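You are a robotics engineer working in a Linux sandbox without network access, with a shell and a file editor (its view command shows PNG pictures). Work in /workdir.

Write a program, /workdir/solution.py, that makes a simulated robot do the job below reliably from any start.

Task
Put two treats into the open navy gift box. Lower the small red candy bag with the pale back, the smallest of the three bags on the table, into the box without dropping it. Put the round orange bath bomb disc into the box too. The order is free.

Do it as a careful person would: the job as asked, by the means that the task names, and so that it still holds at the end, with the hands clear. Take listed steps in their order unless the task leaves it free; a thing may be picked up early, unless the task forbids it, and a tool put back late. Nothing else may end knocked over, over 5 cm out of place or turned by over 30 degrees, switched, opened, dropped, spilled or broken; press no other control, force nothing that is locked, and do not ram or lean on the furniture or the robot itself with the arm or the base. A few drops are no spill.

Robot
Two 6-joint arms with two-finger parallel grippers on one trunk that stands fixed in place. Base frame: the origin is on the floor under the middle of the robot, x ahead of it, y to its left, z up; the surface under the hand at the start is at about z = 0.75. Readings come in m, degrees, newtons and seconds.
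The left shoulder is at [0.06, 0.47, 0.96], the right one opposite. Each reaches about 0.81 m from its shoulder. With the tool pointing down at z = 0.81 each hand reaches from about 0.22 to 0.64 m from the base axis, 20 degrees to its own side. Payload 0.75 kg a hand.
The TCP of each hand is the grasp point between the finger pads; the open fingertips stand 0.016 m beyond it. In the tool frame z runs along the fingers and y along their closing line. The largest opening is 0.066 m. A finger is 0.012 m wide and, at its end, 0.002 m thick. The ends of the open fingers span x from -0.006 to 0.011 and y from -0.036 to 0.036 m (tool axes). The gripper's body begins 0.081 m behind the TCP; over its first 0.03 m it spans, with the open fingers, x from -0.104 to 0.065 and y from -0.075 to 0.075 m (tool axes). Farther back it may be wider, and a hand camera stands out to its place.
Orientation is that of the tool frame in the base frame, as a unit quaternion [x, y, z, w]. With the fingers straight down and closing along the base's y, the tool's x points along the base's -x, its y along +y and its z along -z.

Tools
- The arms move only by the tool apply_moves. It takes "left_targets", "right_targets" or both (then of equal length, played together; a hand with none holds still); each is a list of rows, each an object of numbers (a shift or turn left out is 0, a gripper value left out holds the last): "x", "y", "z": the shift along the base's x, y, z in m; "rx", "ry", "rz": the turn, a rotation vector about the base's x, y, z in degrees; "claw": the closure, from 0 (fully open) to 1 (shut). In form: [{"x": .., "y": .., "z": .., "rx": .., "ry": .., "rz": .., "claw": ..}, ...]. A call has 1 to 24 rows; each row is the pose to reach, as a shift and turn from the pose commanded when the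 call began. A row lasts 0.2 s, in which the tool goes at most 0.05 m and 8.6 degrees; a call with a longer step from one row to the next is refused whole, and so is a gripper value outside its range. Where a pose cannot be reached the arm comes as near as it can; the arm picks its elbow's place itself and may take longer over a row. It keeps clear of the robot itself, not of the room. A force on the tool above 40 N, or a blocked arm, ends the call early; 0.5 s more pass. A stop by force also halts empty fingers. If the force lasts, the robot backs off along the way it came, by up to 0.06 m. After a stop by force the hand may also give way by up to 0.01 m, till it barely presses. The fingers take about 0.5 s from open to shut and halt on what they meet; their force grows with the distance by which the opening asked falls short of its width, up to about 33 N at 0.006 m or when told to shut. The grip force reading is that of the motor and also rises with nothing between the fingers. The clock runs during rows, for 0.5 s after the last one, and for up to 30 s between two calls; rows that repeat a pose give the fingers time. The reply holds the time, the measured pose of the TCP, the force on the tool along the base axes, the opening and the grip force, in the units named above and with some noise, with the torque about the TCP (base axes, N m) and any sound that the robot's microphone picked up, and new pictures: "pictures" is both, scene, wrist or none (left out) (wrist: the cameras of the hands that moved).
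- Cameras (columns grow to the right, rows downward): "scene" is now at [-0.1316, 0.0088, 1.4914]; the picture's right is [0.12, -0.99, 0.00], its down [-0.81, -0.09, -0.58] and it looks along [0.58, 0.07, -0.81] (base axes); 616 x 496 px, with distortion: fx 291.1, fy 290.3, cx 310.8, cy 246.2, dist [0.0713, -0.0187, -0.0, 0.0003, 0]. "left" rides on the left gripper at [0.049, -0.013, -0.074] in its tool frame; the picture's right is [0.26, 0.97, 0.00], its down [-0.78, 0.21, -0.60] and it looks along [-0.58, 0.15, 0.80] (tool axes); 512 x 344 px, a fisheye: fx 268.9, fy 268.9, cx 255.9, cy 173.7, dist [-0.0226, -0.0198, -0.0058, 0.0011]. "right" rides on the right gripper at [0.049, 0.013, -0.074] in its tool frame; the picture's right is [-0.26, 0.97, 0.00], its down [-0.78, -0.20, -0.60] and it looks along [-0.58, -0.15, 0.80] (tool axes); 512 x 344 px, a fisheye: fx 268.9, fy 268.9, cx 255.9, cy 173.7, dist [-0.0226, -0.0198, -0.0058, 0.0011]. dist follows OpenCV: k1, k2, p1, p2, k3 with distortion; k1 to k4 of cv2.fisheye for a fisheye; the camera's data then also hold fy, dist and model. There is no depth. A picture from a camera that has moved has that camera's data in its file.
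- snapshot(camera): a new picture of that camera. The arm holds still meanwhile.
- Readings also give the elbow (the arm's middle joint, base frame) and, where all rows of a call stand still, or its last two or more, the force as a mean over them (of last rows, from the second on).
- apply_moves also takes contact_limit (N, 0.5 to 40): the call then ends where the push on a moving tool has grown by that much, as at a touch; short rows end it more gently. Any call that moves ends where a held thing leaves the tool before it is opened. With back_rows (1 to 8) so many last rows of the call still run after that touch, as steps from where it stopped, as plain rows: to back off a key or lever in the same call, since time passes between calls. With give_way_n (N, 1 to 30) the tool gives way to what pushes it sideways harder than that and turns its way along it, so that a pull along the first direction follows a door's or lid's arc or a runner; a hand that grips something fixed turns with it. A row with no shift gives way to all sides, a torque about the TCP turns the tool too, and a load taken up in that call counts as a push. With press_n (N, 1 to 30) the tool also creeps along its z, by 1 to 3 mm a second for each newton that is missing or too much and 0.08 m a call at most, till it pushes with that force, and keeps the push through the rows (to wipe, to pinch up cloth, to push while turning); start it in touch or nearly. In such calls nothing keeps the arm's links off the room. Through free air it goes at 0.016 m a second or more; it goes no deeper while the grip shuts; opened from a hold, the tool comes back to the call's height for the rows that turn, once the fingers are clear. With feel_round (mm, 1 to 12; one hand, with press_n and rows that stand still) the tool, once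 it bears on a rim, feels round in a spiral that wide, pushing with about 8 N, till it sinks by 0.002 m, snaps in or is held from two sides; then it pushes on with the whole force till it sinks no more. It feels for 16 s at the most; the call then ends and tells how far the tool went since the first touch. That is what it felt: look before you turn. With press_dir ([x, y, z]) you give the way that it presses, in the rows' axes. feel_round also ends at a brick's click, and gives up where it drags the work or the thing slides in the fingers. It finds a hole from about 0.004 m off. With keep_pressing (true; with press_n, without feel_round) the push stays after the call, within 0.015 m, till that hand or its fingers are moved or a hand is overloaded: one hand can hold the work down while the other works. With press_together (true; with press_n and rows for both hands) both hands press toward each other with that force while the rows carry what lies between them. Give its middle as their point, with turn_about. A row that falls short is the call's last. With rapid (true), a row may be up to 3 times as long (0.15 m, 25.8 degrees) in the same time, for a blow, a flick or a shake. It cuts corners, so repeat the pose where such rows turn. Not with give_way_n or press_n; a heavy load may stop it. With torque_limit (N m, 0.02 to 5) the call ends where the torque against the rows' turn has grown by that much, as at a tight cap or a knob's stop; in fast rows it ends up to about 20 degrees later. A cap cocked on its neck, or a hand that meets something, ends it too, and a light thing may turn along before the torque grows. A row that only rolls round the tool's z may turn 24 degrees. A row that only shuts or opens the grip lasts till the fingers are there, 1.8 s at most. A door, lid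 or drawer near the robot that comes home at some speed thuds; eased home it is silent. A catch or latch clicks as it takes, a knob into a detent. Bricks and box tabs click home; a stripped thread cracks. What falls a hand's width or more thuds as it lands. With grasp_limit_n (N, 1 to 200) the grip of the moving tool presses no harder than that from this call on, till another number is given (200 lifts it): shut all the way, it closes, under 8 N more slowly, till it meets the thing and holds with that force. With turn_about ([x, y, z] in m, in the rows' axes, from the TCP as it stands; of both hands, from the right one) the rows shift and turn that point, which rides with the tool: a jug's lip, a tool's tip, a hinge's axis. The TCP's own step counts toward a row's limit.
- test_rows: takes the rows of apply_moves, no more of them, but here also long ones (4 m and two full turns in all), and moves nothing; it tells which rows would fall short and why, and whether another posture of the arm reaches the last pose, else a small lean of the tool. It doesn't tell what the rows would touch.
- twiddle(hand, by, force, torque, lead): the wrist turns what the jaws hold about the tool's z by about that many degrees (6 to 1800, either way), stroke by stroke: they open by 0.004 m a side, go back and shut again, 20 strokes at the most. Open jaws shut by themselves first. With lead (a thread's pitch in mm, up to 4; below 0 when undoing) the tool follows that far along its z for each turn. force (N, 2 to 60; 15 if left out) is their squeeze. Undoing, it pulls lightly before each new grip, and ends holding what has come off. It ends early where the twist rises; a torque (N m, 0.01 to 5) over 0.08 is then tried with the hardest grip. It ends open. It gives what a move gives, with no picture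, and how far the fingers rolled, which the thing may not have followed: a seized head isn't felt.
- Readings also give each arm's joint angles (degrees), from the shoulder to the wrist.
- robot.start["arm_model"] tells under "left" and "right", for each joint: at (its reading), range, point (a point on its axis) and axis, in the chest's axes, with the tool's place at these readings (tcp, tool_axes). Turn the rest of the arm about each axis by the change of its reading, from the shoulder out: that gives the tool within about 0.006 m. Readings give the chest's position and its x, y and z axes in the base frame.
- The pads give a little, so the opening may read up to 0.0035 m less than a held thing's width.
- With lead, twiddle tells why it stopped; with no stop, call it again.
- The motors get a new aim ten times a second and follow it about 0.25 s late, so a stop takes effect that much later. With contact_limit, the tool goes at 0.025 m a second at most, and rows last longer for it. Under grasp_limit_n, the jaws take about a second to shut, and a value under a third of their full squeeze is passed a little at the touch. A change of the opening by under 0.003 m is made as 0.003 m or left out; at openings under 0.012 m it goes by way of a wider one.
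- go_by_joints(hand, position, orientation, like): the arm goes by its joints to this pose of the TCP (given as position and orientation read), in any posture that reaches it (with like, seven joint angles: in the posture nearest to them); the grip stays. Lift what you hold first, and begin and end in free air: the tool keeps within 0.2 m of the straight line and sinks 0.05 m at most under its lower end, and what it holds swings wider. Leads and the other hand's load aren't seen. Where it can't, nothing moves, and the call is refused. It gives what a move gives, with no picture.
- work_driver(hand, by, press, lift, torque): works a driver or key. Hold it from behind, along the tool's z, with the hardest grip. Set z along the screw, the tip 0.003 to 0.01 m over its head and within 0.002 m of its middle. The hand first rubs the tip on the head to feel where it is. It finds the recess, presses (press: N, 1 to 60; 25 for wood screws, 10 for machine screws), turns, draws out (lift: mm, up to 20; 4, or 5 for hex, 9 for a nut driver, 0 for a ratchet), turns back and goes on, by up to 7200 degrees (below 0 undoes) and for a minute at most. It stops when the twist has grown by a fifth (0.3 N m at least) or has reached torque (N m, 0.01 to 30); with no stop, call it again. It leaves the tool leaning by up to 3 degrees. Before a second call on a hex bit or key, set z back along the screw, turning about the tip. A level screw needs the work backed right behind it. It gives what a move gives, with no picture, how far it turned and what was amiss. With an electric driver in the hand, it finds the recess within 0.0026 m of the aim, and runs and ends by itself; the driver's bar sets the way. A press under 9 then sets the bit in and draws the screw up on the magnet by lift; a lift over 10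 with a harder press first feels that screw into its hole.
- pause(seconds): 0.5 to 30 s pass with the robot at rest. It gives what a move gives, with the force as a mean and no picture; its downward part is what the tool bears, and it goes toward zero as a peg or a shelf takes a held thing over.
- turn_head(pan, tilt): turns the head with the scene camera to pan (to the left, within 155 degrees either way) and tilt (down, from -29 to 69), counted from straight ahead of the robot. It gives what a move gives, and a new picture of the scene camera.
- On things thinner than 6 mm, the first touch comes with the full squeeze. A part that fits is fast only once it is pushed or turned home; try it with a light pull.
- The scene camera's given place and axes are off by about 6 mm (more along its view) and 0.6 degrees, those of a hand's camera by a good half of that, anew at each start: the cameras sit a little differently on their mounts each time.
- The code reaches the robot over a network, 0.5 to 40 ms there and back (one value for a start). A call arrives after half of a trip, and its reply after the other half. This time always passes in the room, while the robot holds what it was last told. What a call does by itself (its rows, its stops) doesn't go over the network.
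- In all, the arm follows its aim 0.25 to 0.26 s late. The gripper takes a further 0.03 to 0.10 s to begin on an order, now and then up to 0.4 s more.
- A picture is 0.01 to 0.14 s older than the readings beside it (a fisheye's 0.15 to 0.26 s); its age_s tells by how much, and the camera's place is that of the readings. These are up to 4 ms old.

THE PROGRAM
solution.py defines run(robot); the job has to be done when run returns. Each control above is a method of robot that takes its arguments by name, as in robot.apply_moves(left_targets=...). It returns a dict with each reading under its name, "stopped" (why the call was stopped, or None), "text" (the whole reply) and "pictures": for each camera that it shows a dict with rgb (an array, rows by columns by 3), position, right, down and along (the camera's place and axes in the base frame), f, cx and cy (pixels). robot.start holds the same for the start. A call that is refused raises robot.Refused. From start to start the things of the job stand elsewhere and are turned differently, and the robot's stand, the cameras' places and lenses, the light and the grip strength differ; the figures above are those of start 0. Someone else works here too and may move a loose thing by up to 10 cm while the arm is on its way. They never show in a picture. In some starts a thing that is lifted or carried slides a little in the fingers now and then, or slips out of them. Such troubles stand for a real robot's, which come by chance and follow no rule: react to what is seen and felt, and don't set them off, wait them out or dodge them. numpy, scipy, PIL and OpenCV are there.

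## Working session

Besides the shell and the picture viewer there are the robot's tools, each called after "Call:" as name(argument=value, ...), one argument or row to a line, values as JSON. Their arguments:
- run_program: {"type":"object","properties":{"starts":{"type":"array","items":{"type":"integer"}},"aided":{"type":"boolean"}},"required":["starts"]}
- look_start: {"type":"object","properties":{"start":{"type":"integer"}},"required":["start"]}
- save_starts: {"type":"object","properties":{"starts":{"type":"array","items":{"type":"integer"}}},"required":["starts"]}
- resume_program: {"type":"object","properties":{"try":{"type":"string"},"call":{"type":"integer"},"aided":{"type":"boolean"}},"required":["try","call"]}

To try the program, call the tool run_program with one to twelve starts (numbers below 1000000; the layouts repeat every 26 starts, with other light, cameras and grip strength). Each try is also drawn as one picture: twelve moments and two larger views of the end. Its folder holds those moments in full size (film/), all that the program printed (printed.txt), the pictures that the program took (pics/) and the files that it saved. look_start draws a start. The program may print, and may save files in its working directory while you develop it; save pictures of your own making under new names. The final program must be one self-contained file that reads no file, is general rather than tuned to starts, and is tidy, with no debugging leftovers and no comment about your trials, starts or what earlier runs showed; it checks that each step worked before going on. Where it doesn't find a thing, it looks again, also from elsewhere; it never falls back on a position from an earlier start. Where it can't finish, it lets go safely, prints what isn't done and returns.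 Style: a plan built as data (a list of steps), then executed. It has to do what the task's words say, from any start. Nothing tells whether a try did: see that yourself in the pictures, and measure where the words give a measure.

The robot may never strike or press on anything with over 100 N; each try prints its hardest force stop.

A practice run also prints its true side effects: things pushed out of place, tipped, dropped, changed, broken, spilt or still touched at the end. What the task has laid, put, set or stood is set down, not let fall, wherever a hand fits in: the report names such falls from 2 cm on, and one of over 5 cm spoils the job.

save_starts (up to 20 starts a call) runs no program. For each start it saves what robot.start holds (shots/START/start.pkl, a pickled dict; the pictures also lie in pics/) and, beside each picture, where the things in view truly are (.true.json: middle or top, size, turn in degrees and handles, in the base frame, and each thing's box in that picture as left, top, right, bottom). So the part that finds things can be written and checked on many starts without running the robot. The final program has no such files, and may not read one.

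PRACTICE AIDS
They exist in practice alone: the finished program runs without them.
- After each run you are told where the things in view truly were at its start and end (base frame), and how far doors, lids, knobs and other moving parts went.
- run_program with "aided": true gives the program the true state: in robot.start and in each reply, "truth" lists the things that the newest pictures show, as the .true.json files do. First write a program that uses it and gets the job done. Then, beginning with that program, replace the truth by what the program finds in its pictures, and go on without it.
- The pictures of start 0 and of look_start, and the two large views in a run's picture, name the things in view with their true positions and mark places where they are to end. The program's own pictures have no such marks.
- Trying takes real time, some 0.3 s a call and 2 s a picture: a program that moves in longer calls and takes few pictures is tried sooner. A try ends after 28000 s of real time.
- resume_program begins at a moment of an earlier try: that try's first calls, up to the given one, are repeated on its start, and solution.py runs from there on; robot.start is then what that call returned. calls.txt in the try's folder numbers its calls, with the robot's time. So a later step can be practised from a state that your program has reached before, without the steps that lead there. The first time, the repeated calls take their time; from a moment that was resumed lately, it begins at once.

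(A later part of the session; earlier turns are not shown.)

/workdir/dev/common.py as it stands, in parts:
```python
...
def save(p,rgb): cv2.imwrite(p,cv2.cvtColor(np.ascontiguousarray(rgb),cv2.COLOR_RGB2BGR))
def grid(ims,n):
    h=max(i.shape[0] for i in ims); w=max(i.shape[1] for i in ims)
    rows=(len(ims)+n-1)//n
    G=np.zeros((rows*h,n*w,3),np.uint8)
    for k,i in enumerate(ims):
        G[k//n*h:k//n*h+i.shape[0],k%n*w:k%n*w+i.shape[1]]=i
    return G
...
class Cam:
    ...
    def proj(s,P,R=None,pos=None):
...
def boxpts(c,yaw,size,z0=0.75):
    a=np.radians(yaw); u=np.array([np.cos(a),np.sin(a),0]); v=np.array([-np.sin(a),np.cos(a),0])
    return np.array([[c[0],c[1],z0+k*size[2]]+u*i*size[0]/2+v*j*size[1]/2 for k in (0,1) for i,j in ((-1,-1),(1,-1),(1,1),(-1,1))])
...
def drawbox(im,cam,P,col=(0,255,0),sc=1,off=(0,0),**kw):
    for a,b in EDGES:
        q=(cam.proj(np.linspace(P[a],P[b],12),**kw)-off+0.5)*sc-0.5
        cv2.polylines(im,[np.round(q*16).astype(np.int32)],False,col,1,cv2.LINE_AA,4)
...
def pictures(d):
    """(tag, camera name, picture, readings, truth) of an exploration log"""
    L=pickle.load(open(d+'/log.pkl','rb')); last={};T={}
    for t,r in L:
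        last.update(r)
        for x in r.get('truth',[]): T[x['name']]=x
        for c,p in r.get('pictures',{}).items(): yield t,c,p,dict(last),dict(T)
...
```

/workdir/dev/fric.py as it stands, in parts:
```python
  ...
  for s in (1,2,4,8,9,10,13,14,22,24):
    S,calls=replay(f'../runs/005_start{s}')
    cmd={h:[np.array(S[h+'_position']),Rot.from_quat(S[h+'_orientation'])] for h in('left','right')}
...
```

```bash
cd /workdir/dev; cat > motion0.py <<'EOF'
import numpy as np, pickle
from scipy.spatial.transform import Rotation as Rot, Slerp
LOG=[]
UPPER, FORE, HAND, CRANK = np.hypot(.06,.3), .3, .19974, np.arctan2(.06,.3)
FLANGE = Rot.from_matrix([[0,0,1],[0,1,0],[-1,0,0]])
BANDS = np.radians([.25,1.05,.55,.25,.25,.25])
SHOULDER={'left':np.array([.06,.47,.96]),'right':np.array([.06,-.47,.96])}
def down(yaw=0., tilt=0., towards=0.):
    a=np.radians(towards)
    return Rot.from_rotvec(np.radians(tilt)*np.array([np.sin(a),-np.cos(a),0]))*Rot.from_euler('z',yaw,degrees=True)*Rot.from_quat([0,1,0,0])
def fk(h,q):
    upper=Rot.from_euler('ZY',[q[0],q[1]+CRANK-np.pi/2]); fore=Rot.from_euler('ZY',[q[0],q[1]+q[2]-np.pi/2])
    R=fore*Rot.from_euler('XYX',q[3:])
    return SHOULDER[h]+upper.apply([UPPER,0,0])+fore.apply([FORE,0,0])+R.apply([HAND,0,0]),R*FLANGE
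def ik(h,p,R):
    w=p-HAND*R.apply([0,0,1])-SHOULDER[h]; d=np.linalg.norm(w); az=np.arctan2(w[1],w[0])
    e=np.arccos(np.clip((d*d-UPPER**2-FORE**2)/(2*UPPER*FORE),-1,1)); up=np.arcsin(w[2]/d)+np.arctan2(FORE*np.sin(e),UPPER+FORE*np.cos(e))
    q1,q2=np.pi/2-up-CRANK,e+CRANK
    fore=Rot.from_euler('ZY',[az,q1+q2-np.pi/2])
    return np.r_[az,q1,q2,(fore.inv()*R*FLANGE.inv()).as_euler('XYX')]
class Rig:
    def __init__(s,robot):
        s.r=robot; s.last=dict(robot.start); s.T={}; s.note('start',robot.start); s.lag={h:np.zeros(6) for h in SHOULDER}; s.out=open('trace.txt','w')
    def note(s,tag,rep):
        s.last.update(rep); LOG.append((tag,rep))
        for t in rep.get('truth',[]): s.T[t['name']]=t
        return rep
    def say(s,*a): print(*a,file=s.out,flush=True)
    def pose(s,h): return np.array(s.last[h+'_position']),Rot.from_quat(s.last[h+'_orientation'])
    def go(s,h,p,R=None,claw=None,step=.03,joint=False,pictures='none',tag='',hold=0,**kw):
        p0,R0=s.pose(h); R=R0 if R is None else R; p=np.array(p,float)
        q0,q1=ik(h,p0,R0),ik(h,p,R)
        n=max(1,int(np.ceil(max(np.linalg.norm(p-p0)/step,np.abs(q1-q0).max()/np.radians(7)))))
        f=np.arange(1,n+1)/n
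        Q=[q0+(q1-q0)*t for t in f] if joint else [ik(h,p0+(p-p0)*t,r) for t,r in zip(f,Slerp([0,1],Rot.concatenate([R0,R]))(f))]
        while Q:
            q=ik(h,*s.pose(h)); lag=s.lag[h]; pb,Rb=fk(h,q+lag); rows=[]; pl,Rl=pb,Rb
            while Q and len(rows)<19:
                qn=Q.pop(0); lag=np.clip(lag+3*(qn-q),-BANDS,BANDS); q=qn; pc,Rc=fk(h,q+lag)
                w=(Rc*Rl.inv()).as_rotvec(); m=int(np.ceil(max(np.linalg.norm(pc-pl)/.048,np.linalg.norm(w)/np.radians(8.3),1e-6)))
                for t in np.arange(1,m+1)/m:
                    row=dict(zip('x y z rx ry rz'.split(),map(float,np.r_[pl+(pc-pl)*t-pb,(Rot.from_rotvec(w*t)*Rl*Rb.inv()).as_rotvec(degrees=True)])))
                    if claw is not None: row['claw']=claw
                    rows.append(row)
                pl,Rl=pc,Rc
            if not Q: rows+=[rows[-1]]*min(hold,24-len(rows))
            rep=s.note(tag,s.r.apply_moves(**{h+'_targets':rows},pictures='none' if Q else pictures,**kw))
            s.lag[h]=np.clip(lag+q-ik(h,*s.pose(h)),-BANDS,BANDS)
            if rep['stopped']: s.say('STOP',rep['stopped']); s.lag[h]=lag; break
        p1,R1=s.pose(h)
        s.say(tag,h,'p',p1.round(3),'err',np.round((p1-p)*1000,1),np.round((R1*R.inv()).as_rotvec(degrees=True),1),'dq',np.degrees(ik(h,p1,R1)-q1).round(1),'F',rep[h+'_contact_force'],'w',rep[h+'_grip_width'],rep[h+'_grasp_force'],'t',rep['clock'])
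        return rep
    def claw(s,h,c,n=1,pictures='none',tag='claw',**kw):
        rep=s.note(tag,s.r.apply_moves(**{h+'_targets':[{'claw':c}]*n},pictures=pictures,**kw))
        s.say(tag,h,'p',rep[h+'_position'],'F',rep[h+'_contact_force'],'w',rep[h+'_grip_width'],rep[h+'_grasp_force'],'t',rep['clock'],rep['stopped'])
        return rep
    def tell(s,name):
        t=s.T[name]; s.say('   truth',name,t['centre'],t['yaw'],t['tilt'],t['foot_top_z'])
def dump(): pickle.dump(LOG,open('log.pkl','wb'))
EOF
cat > test1.py <<'EOF'

DISC,BAG,BOX='bath bomb disc','candy bag','navy gift box'
def azim(h,p): return np.degrees(np.arctan2(p[1]-SHOULDER[h][1],p[0]-SHOULDER[h][0]))
def near(a,b,m=180): return b+(a-b+m/2)%m-m/2
def run(robot):
    try: job(Rig(robot))
    finally: dump()
def job(g):
    for h,sg in(('left',1),('right',-1)): g.go(h,[.28,sg*.5,1.1],down(0),joint=True,tag='park')
    g.note('survey',g.r.turn_head(pan=0,tilt=48))
    h='right'; d=np.array(g.T[DISC]['centre']); R=down(near(g.T[DISC]['yaw'],azim(h,d)))
    g.go(h,d+[0,0,.2],R,joint=True,tag='over')
    g.go(h,d+[0,0,.09],R,tag='hover',pictures='both')
    d=np.array(g.T[DISC]['centre']); g.tell(DISC)
    g.go(h,d+[0,0,.06],R,tag='hover2',pictures='wrist')
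    g.go(h,d+[0,0,.02],R,step=.01,tag='down')
    g.go(h,d+[0,0,.02],R,step=.01,tag='down2',pictures='wrist'); g.tell(DISC)
    g.claw(h,1,pictures='wrist',grasp_limit_n=15); g.tell(DISC)
    g.go(h,d+[0,0,.19],R,tag='lift',pictures='both'); g.tell(DISC)
    b=np.array(g.T[BOX]['centre']); az=azim(h,b); R=down(az+135,10,az)
    c=b[:2]+Rot.from_euler('z',102,degrees=True).apply([.012,.024,0])[:2]; z=R.apply([0,0,1])
    g.go(h,np.r_[c,.96],R,joint=True,tag='carry',pictures='both'); g.tell(DISC); g.tell(BOX)
    g.go(h,np.r_[c,.90],R,tag='in1',pictures='both'); g.tell(DISC); g.tell(BOX)
    g.go(h,np.r_[c,.84],R,step=.01,tag='in2',pictures='both'); g.tell(DISC); g.tell(BOX)
    g.go(h,np.r_[c,.805],R,step=.01,tag='in3',pictures='both',contact_limit=5); g.tell(DISC); g.tell(BOX)
    g.claw(h,.55,pictures='both'); g.tell(DISC)
    g.go(h,np.r_[c,.97],R,tag='out',pictures='both'); g.tell(DISC); g.tell(BOX)
    g.go(h,[.28,-.5,1.1],down(0),joint=True,claw=0,tag='park',pictures='scene')
    h='left'; d=np.array(g.T[BAG]['centre']); y=near(g.T[BAG]['yaw'],azim(h,d)); R=down(y)
    g.go(h,np.r_[d[:2],1.0],R,joint=True,tag='bagover',pictures='both')
    d=np.array(g.T[BAG]['centre']); g.tell(BAG)
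    g.go(h,np.r_[d[:2],.96],R,tag='baghover',pictures='wrist')
    g.go(h,np.r_[d[:2],.90],R,step=.015,tag='bagdown',pictures='wrist'); g.tell(BAG)
    g.claw(h,1,pictures='both',grasp_limit_n=15); g.tell(BAG)
    g.go(h,np.r_[d[:2],1.07],R,tag='baglift',pictures='both'); g.tell(BAG)
    b=np.array(g.T[BOX]['centre']); R=down(near(102,y))
    c=b[:2]+[-.035,0]
    g.go(h,np.r_[c,1.07],R,joint=True,tag='bagcarry',pictures='both'); g.tell(BAG)
    g.go(h,np.r_[c,1.0],R,step=.015,tag='bagin',pictures='both'); g.tell(BAG)
    g.go(h,np.r_[c,.92],R,step=.015,tag='bagin',pictures='both'); g.tell(BAG)
    g.go(h,np.r_[c,.895],R,step=.005,tag='bagin',pictures='both',contact_limit=4); g.tell(BAG)
    g.claw(h,0,pictures='both'); g.tell(BAG)
    g.go(h,np.r_[c,1.03],R,tag='bagout',pictures='both'); g.tell(BAG)
    g.go(h,[.28,.5,1.1],down(0),joint=True,tag='park',pictures='scene'); g.tell(BAG); g.tell(DISC)
EOF
cat motion0.py test1.py > ../solution.py; cd ..; python3 -m py_compile solution.py
```

```text
(no output)
```

Call:
run_program(
  starts=[2],
  aided=true,
)

```text
start 2: the program ran to its end; ended at 66 s after 30 calls; force stops 0; side effects: navy box was pushed out of place; picture: runs/008_start2/film.png
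truly, at the start (base frame, m): candy bag middle [0.355, 0.274, 0.835], turned -98.0 degrees; navy gift box middle [0.438, 0.034, 0.816], turned 102.0 degrees; bath bomb disc middle [0.34, -0.264, 0.773], turned 95.0 degrees; bath bomb box flap middle [0.52, 0.172, 0.803], turned to 0.0 degrees (shut 0.0, open 150.0); black bath bomb box middle [0.545, 0.048, 0.804], turned 101.0 degrees
truly, at the end (base frame, m): candy bag middle [0.43, 0.082, 0.839], turned -94.0 degrees; navy gift box middle [0.404, 0.072, 0.816], turned 80.0 degrees; bath bomb disc middle [0.379, 0.089, 0.777], turned 165.0 degrees; boo stamp middle [0.385, -0.51, 0.786], turned 100.0 degrees; pumpkin lamp middle [0.425, -0.65, 0.824], turned 90.0 degrees; ink pad lid middle [0.362, -0.41, 0.753], turned to 180.0 degrees (shut 0.0, open 180.0); treat tub middle [0.425, 0.655, 0.785], turned 90.0 degrees; ink pad middle [0.434, -0.41, 0.757], turned 90.0 degrees; wooden gift tag middle [0.495, -0.515, 0.752], turned 84.0 degrees; pouch of crispy chocolates middle [0.6, 0.515, 0.845], turned 78.0 degrees
truly, parts that move: bath bomb box flap turns from 0 (shut) to 150 (open) degrees: 0 at the start, 0 to 0 on the way, 0 at the end; ink pad lid turns from 0 (shut) to 180 (open) degrees: 180 at the start, 180 to 180 on the way, 180 at the end
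```

```bash
cd /workdir; cat runs/008_start2/trace.txt
```

```text
park left p [0.279 0.498 1.104] err [-0.7 -1.7  4.2] [-0.8  0.  -0.1] dq [ 0.3  0.  -0.8 -0.8  0.9  0.3] F [11.1, 1.3, 5.5] w 0.066 0.0 t 2.7
park right p [ 0.279 -0.5    1.106] err [-1.3  0.2  5.5] [0.8 0.1 0.1] dq [-0.7  0.1 -1.1  0.8  1.3 -0.7] F [10.4, -0.2, 7.2] w 0.066 0.0 t 6.1
over right p [ 0.337 -0.267  0.966] err [-3.4 -2.7 -7.3] [-1.   2.   0.2] dq [-0.2  1.   0.3  0.4  0.9 -0.5] F [-5.2, -3.8, 1.4] w 0.066 0.1 t 11.7
hover right p [ 0.338 -0.262  0.859] err [-1.9  2.3 -3.9] [-0.3  0.7  0.5] dq [ 0.4  0.8 -0.3  0.3  0.2 -0.3] F [2.0, 2.2, 5.5] w 0.066 0.0 t 13.0
   truth bath bomb disc [0.34, -0.264, 0.773] 95.0 0 [0.75, 0.797]
hover2 right p [ 0.338 -0.268  0.83 ] err [-2.  -4.3 -2.7] [-0.8  0.9  0.2] dq [-0.3  0.3  0.2 -0.2  0.6 -0.4] F [2.5, 2.3, 6.1] w 0.066 0.0 t 13.8
down right p [ 0.338 -0.266  0.787] err [-1.9 -1.7 -5.8] [-0.2  0.1 -0.4] dq [ 0.   0.7  0.5 -0.2 -1.   0.6] F [3.6, 1.0, 5.6] w 0.066 0.1 t 15.1
down2 right p [ 0.338 -0.265  0.788] err [-1.8 -0.8 -4.9] [-0.1  0.4 -0.3] dq [-0.   0.7  0.2  0.3 -0.5  0.1] F [-2.6, -0.7, -10.5] w 0.066 0.0 t 15.8
   truth bath bomb disc [0.34, -0.264, 0.773] 95.0 0 [0.75, 0.797]
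claw right p [0.3402, -0.2642, 0.7901] F [-0.2, 0.6, -2.7] w 0.0151 15.1 t 18.7 None
   truth bath bomb disc [0.341, -0.264, 0.774] 97.0 0 [0.75, 0.797]
lift right p [ 0.34  -0.264  0.96 ] err [-0.3  0.1 -3.1] [-0.3  0.4 -0.2] dq [ 0.   0.5  0.1  0.  -0.1  0.2] F [0.7, -0.4, -9.4] w 0.0151 14.8 t 20.5
   truth bath bomb disc [0.342, -0.265, 0.943] 96.0 1 [0.919, 0.967]
carry right p [0.409 0.024 0.947] err [ -2.6 -16.7 -13.2] [-0.6  2.3 -3.2] dq [-1.1 -1.4  4.5  1.1 -1.3  2.5] F [-6.6, -9.4, -0.6] w 0.0151 15.2 t 23.8
   truth bath bomb disc [0.407, 0.02, 0.927] -175.0 5 [0.902, 0.953]
   truth navy gift box [0.438, 0.034, 0.816] 102.0 0 [0.75, 0.881]
in1 right p [0.408 0.036 0.882] err [ -3.5  -4.2 -18. ] [-1.6  1.5 -0.1] dq [-0.1  0.4  2.4  0.4 -0.7  0. ] F [4.6, 6.4, -1.4] w 0.0151 15.0 t 24.8
   truth bath bomb disc [0.407, 0.034, 0.863] -171.0 5 [0.837, 0.888]
   truth navy gift box [0.438, 0.034, 0.816] 102.0 0 [0.75, 0.881]
in2 right p [0.411 0.04  0.845] err [-0.9 -0.2  5.2] [ 0.4 -0.4  0.4] dq [ 0.1 -1.3  1.6 -0.1 -0.9 -0.3] F [16.8, 24.8, 0.1] w 0.0151 15.1 t 26.3
   truth bath bomb disc [0.41, 0.038, 0.826] -171.0 8 [0.799, 0.852]
   truth navy gift box [0.438, 0.034, 0.816] 102.0 0 [0.75, 0.881]
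STOP stopped in row 5 (right hand): the force on the tool changed by as much as was asked; the commanded pose now lies on the row's line, as far along as the tool got
in3 right p [0.409 0.036 0.813] err [-3.  -4.4  7.8] [ 0.3 -0.4 -0.1] dq [ 0.1 -3.   4.6 -0.2 -2.   0.2] F [0.7, 2.1, -0.3] w 0.0151 15.4 t 28.9
   truth bath bomb disc [0.409, 0.034, 0.793] -171.0 8 [0.767, 0.82]
   truth navy gift box [0.438, 0.034, 0.816] 102.0 0 [0.75, 0.881]
claw right p [0.409, 0.0362, 0.8127] F [8.7, 13.2, 1.1] w 0.0302 0.1 t 29.8 None
   truth bath bomb disc [0.413, 0.039, 0.777] -171.0 0 [0.754, 0.801]
out right p [0.416 0.043 0.921] err [  3.8   2.  -48.8] [ 1.  -0.9  0.3] dq [-0.2  2.6  3.6 -0.1 -7.5 -0.4] F [-6.9, -10.0, 1.4] w 0.0302 0.0 t 31.6
   truth bath bomb disc [0.413, 0.039, 0.777] -171.0 0 [0.754, 0.801]
   truth navy gift box [0.438, 0.034, 0.816] 102.0 0 [0.75, 0.881]
park right p [ 0.278 -0.499  1.107] err [-1.9  1.   6.7] [-0.8  0.5  0.1] dq [ 1.   0.  -1.3 -0.9  1.6  0.7] F [11.2, -0.4, 5.9] w 0.066 0.0 t 40.6
bagover left p [0.359 0.275 0.994] err [ 3.9  0.6 -5.9] [0.7 1.4 0.1] dq [ 0.5  1.8 -1.  -0.1  0.8  0.4] F [-11.6, 7.8, -2.9] w 0.066 0.0 t 44.8
   truth candy bag [0.355, 0.274, 0.835] -98.0 0 [0.75, 0.92]
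baghover left p [0.359 0.271 0.961] err [ 4.1 -2.6  0.9] [ 0.1 -0.1 -0.8] dq [-0.   0.8 -1.2  0.1  0.4  0.7] F [2.6, 0.0, 6.7] w 0.066 0.0 t 45.7
bagdown left p [0.352 0.275 0.887] err [ -3.    0.6 -13. ] [ 1.   1.5 -0.1] dq [-0.2  1.9  0.3  0.  -0.4 -0.1] F [1.9, -2.1, 6.3] w 0.066 0.0 t 47.3
   truth candy bag [0.355, 0.274, 0.835] -98.0 0 [0.75, 0.92]
claw left p [0.3522, 0.2757, 0.8851] F [3.4, -1.1, 5.1] w 0.0192 10.8 t 49.8 None
   truth candy bag [0.348, 0.275, 0.836] -96.0 3 [0.75, 0.922]
baglift left p [0.355 0.272 1.059] err [  0.2  -2.1 -11. ] [ 1.1  1.  -0.4] dq [-0.5  1.2  0.7  0.4 -0.4 -0. ] F [0.8, -0.4, -9.8] w 0.0166 14.1 t 51.8
   truth candy bag [0.351, 0.271, 1.009] -97.0 3 [0.922, 1.095]
bagcarry left p [0.385 0.052 1.043] err [-17.9  18.5 -27.1] [ 2.1  0.5 -0.8] dq [-0.6  0.4  1.9  1.  -0.4  0.6] F [-2.8, 5.1, -1.1] w 0.0163 14.3 t 54.8
   truth candy bag [0.385, 0.058, 0.998] -77.0 5 [0.908, 1.088]
bagin left p [0.4  0.03 1.  ] err [-3.  -3.8  0.3] [-0.4 -0.4  0. ] dq [-0.5 -0.9  1.6  0.  -1.4 -0.5] F [-0.2, -2.3, 4.2] w 0.0163 13.8 t 56.1
   truth candy bag [0.397, 0.04, 0.95] -76.0 13 [0.853, 1.048]
bagin left p [0.404 0.033 0.939] err [ 0.7 -0.6 18.7] [-1.7 -1.4  0.9] dq [-0.  -2.3  0.7  0.1 -0.6 -0.9] F [12.7, -17.1, 18.2] w 0.0173 16.6 t 57.9
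   truth candy bag [0.4, 0.062, 0.894] -65.0 46 [0.786, 1.002]
STOP stopped in row 2 (left hand): the force on the tool changed by as much as was asked; the commanded pose now lies on the row's line, as far along as the tool got
bagin left p [0.405 0.037 0.928] err [ 2.2  3.1 33. ] [-0.8 -0.8  1.1] dq [ 0.3 -2.2 -2.2  0.1  3.3 -0.8] F [3.3, -2.2, -1.5] w 0.0161 12.9 t 58.9
   truth candy bag [0.404, 0.05, 0.877] -75.0 17 [0.776, 0.978]
claw left p [0.4046, 0.0358, 0.9303] F [-7.4, 10.2, -7.0] w 0.066 0.0 t 60.0 None
   truth candy bag [0.428, 0.083, 0.839] -94.0 1 [0.754, 0.925]
bagout left p [0.402 0.03  1.014] err [ -1.1  -4.3 -15.5] [-1.8 -1.5  0. ] dq [-0.4 -1.6  5.6  0.1 -6.3 -0.4] F [-9.5, 11.3, -3.0] w 0.066 0.1 t 61.7
   truth candy bag [0.43, 0.082, 0.839] -94.0 0 [0.754, 0.924]
park left p [0.278 0.5   1.11 ] err [-1.9  0.3 10.3] [ 0.5 -0.9  0. ] dq [-0.2 -0.7 -1.5  0.3  1.2 -0.1] F [9.2, 1.3, 7.6] w 0.066 0.0 t 65.6
   truth candy bag [0.43, 0.082, 0.839] -94.0 0 [0.754, 0.924]
   truth bath bomb disc [0.379, 0.089, 0.777] 165.0 0 [0.754, 0.801]
```

View /workdir/runs/008_start2/film.png

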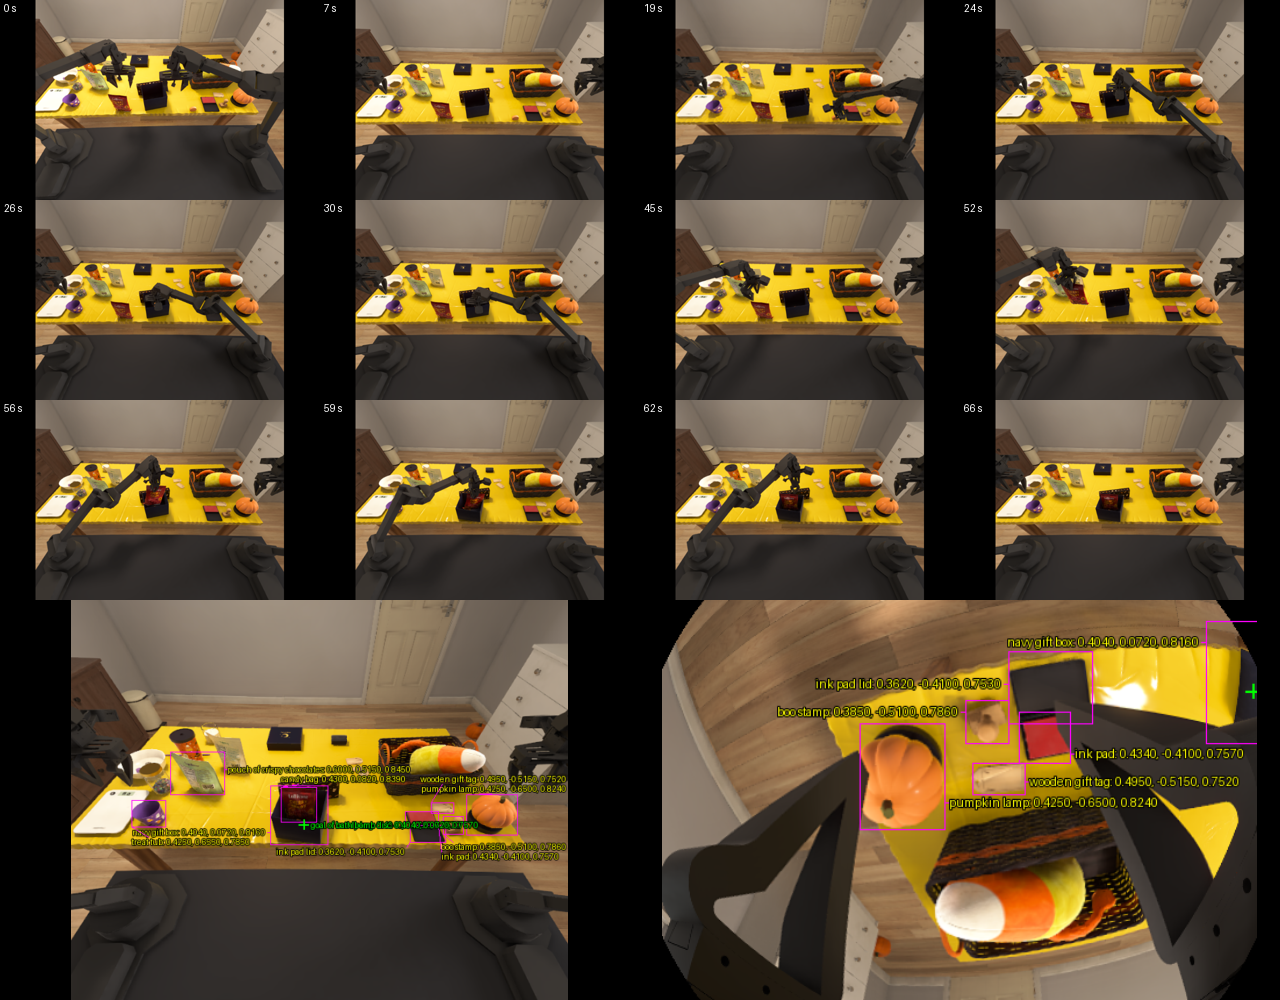

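```bash
cd /workdir/dev; python3 - <<'EOF'
from common import *
ims=[]
for t,c,p,r,T in pictures('../runs/008_start2'):
    if c!='scene' and t in('down2','claw','lift','carry','in1','in2','out','bagdown','baglift','bagcarry','bagout'): ims.append(p['rgb'].copy()); cv2.putText(ims[-1],t,(5,20),0,.6,(0,255,0),2)
print(len(ims))
save('g0.png',grid(ims[:12],3))
EOF
```

```text
14
```

View /workdir/dev/g0.png

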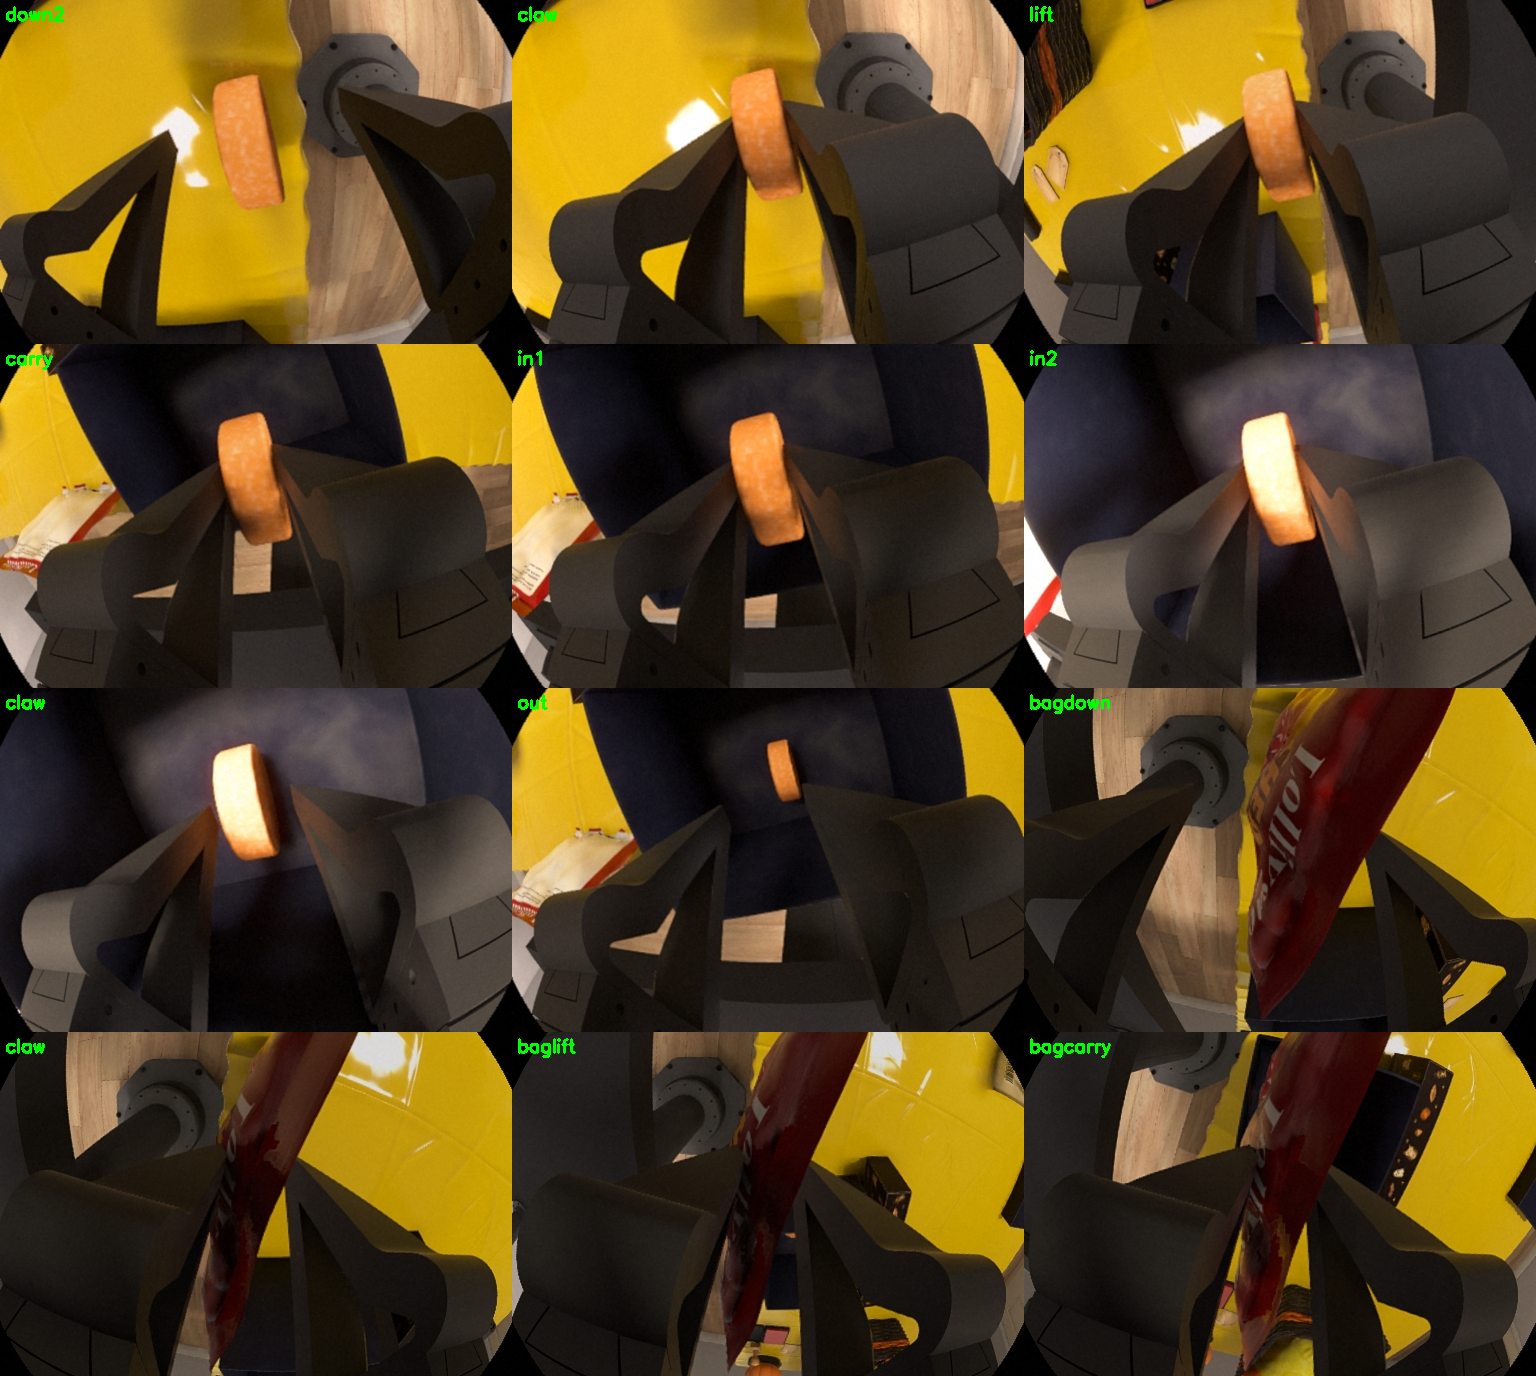

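```bash
cd /workdir/dev; python3 - <<'EOF'
from common import *
# close views of the bag, with the true cuboid, to get its shape
ims=[]
for s in (2,4,9,10,13,14,17,23):
    for t,c,p,r,T in pictures(f'../runs/005_start{s}'):
        if t=='survey':
            b=T['candy bag']; cam=Cam(p); q=cam.proj(np.array(b['centre'])).round().astype(int); o=q-45
            im=cv2.resize(p['rgb'][o[1]:o[1]+90,o[0]:o[0]+90],None,fx=4,fy=4,interpolation=cv2.INTER_CUBIC)
            drawbox(im,cam,boxpts(b['centre'],b['yaw'],b['size']),sc=4,off=o); cv2.putText(im,f"{s} {b['yaw']}",(5,20),0,.6,(0,0,255),2); ims.append(im)
save('g0.png',grid(ims,4))
ims=[]
for s in (2,9,13):
    for t,c,p,r,T in pictures(f'../runs/005_start{s}'):
        if t=='bag' and c=='left': ims.append(cv2.resize(p['rgb'],None,fx=.75,fy=.75,interpolation=cv2.INTER_AREA))
save('g1.png',grid(ims,4))
EOF
```

```text
(no output)
```

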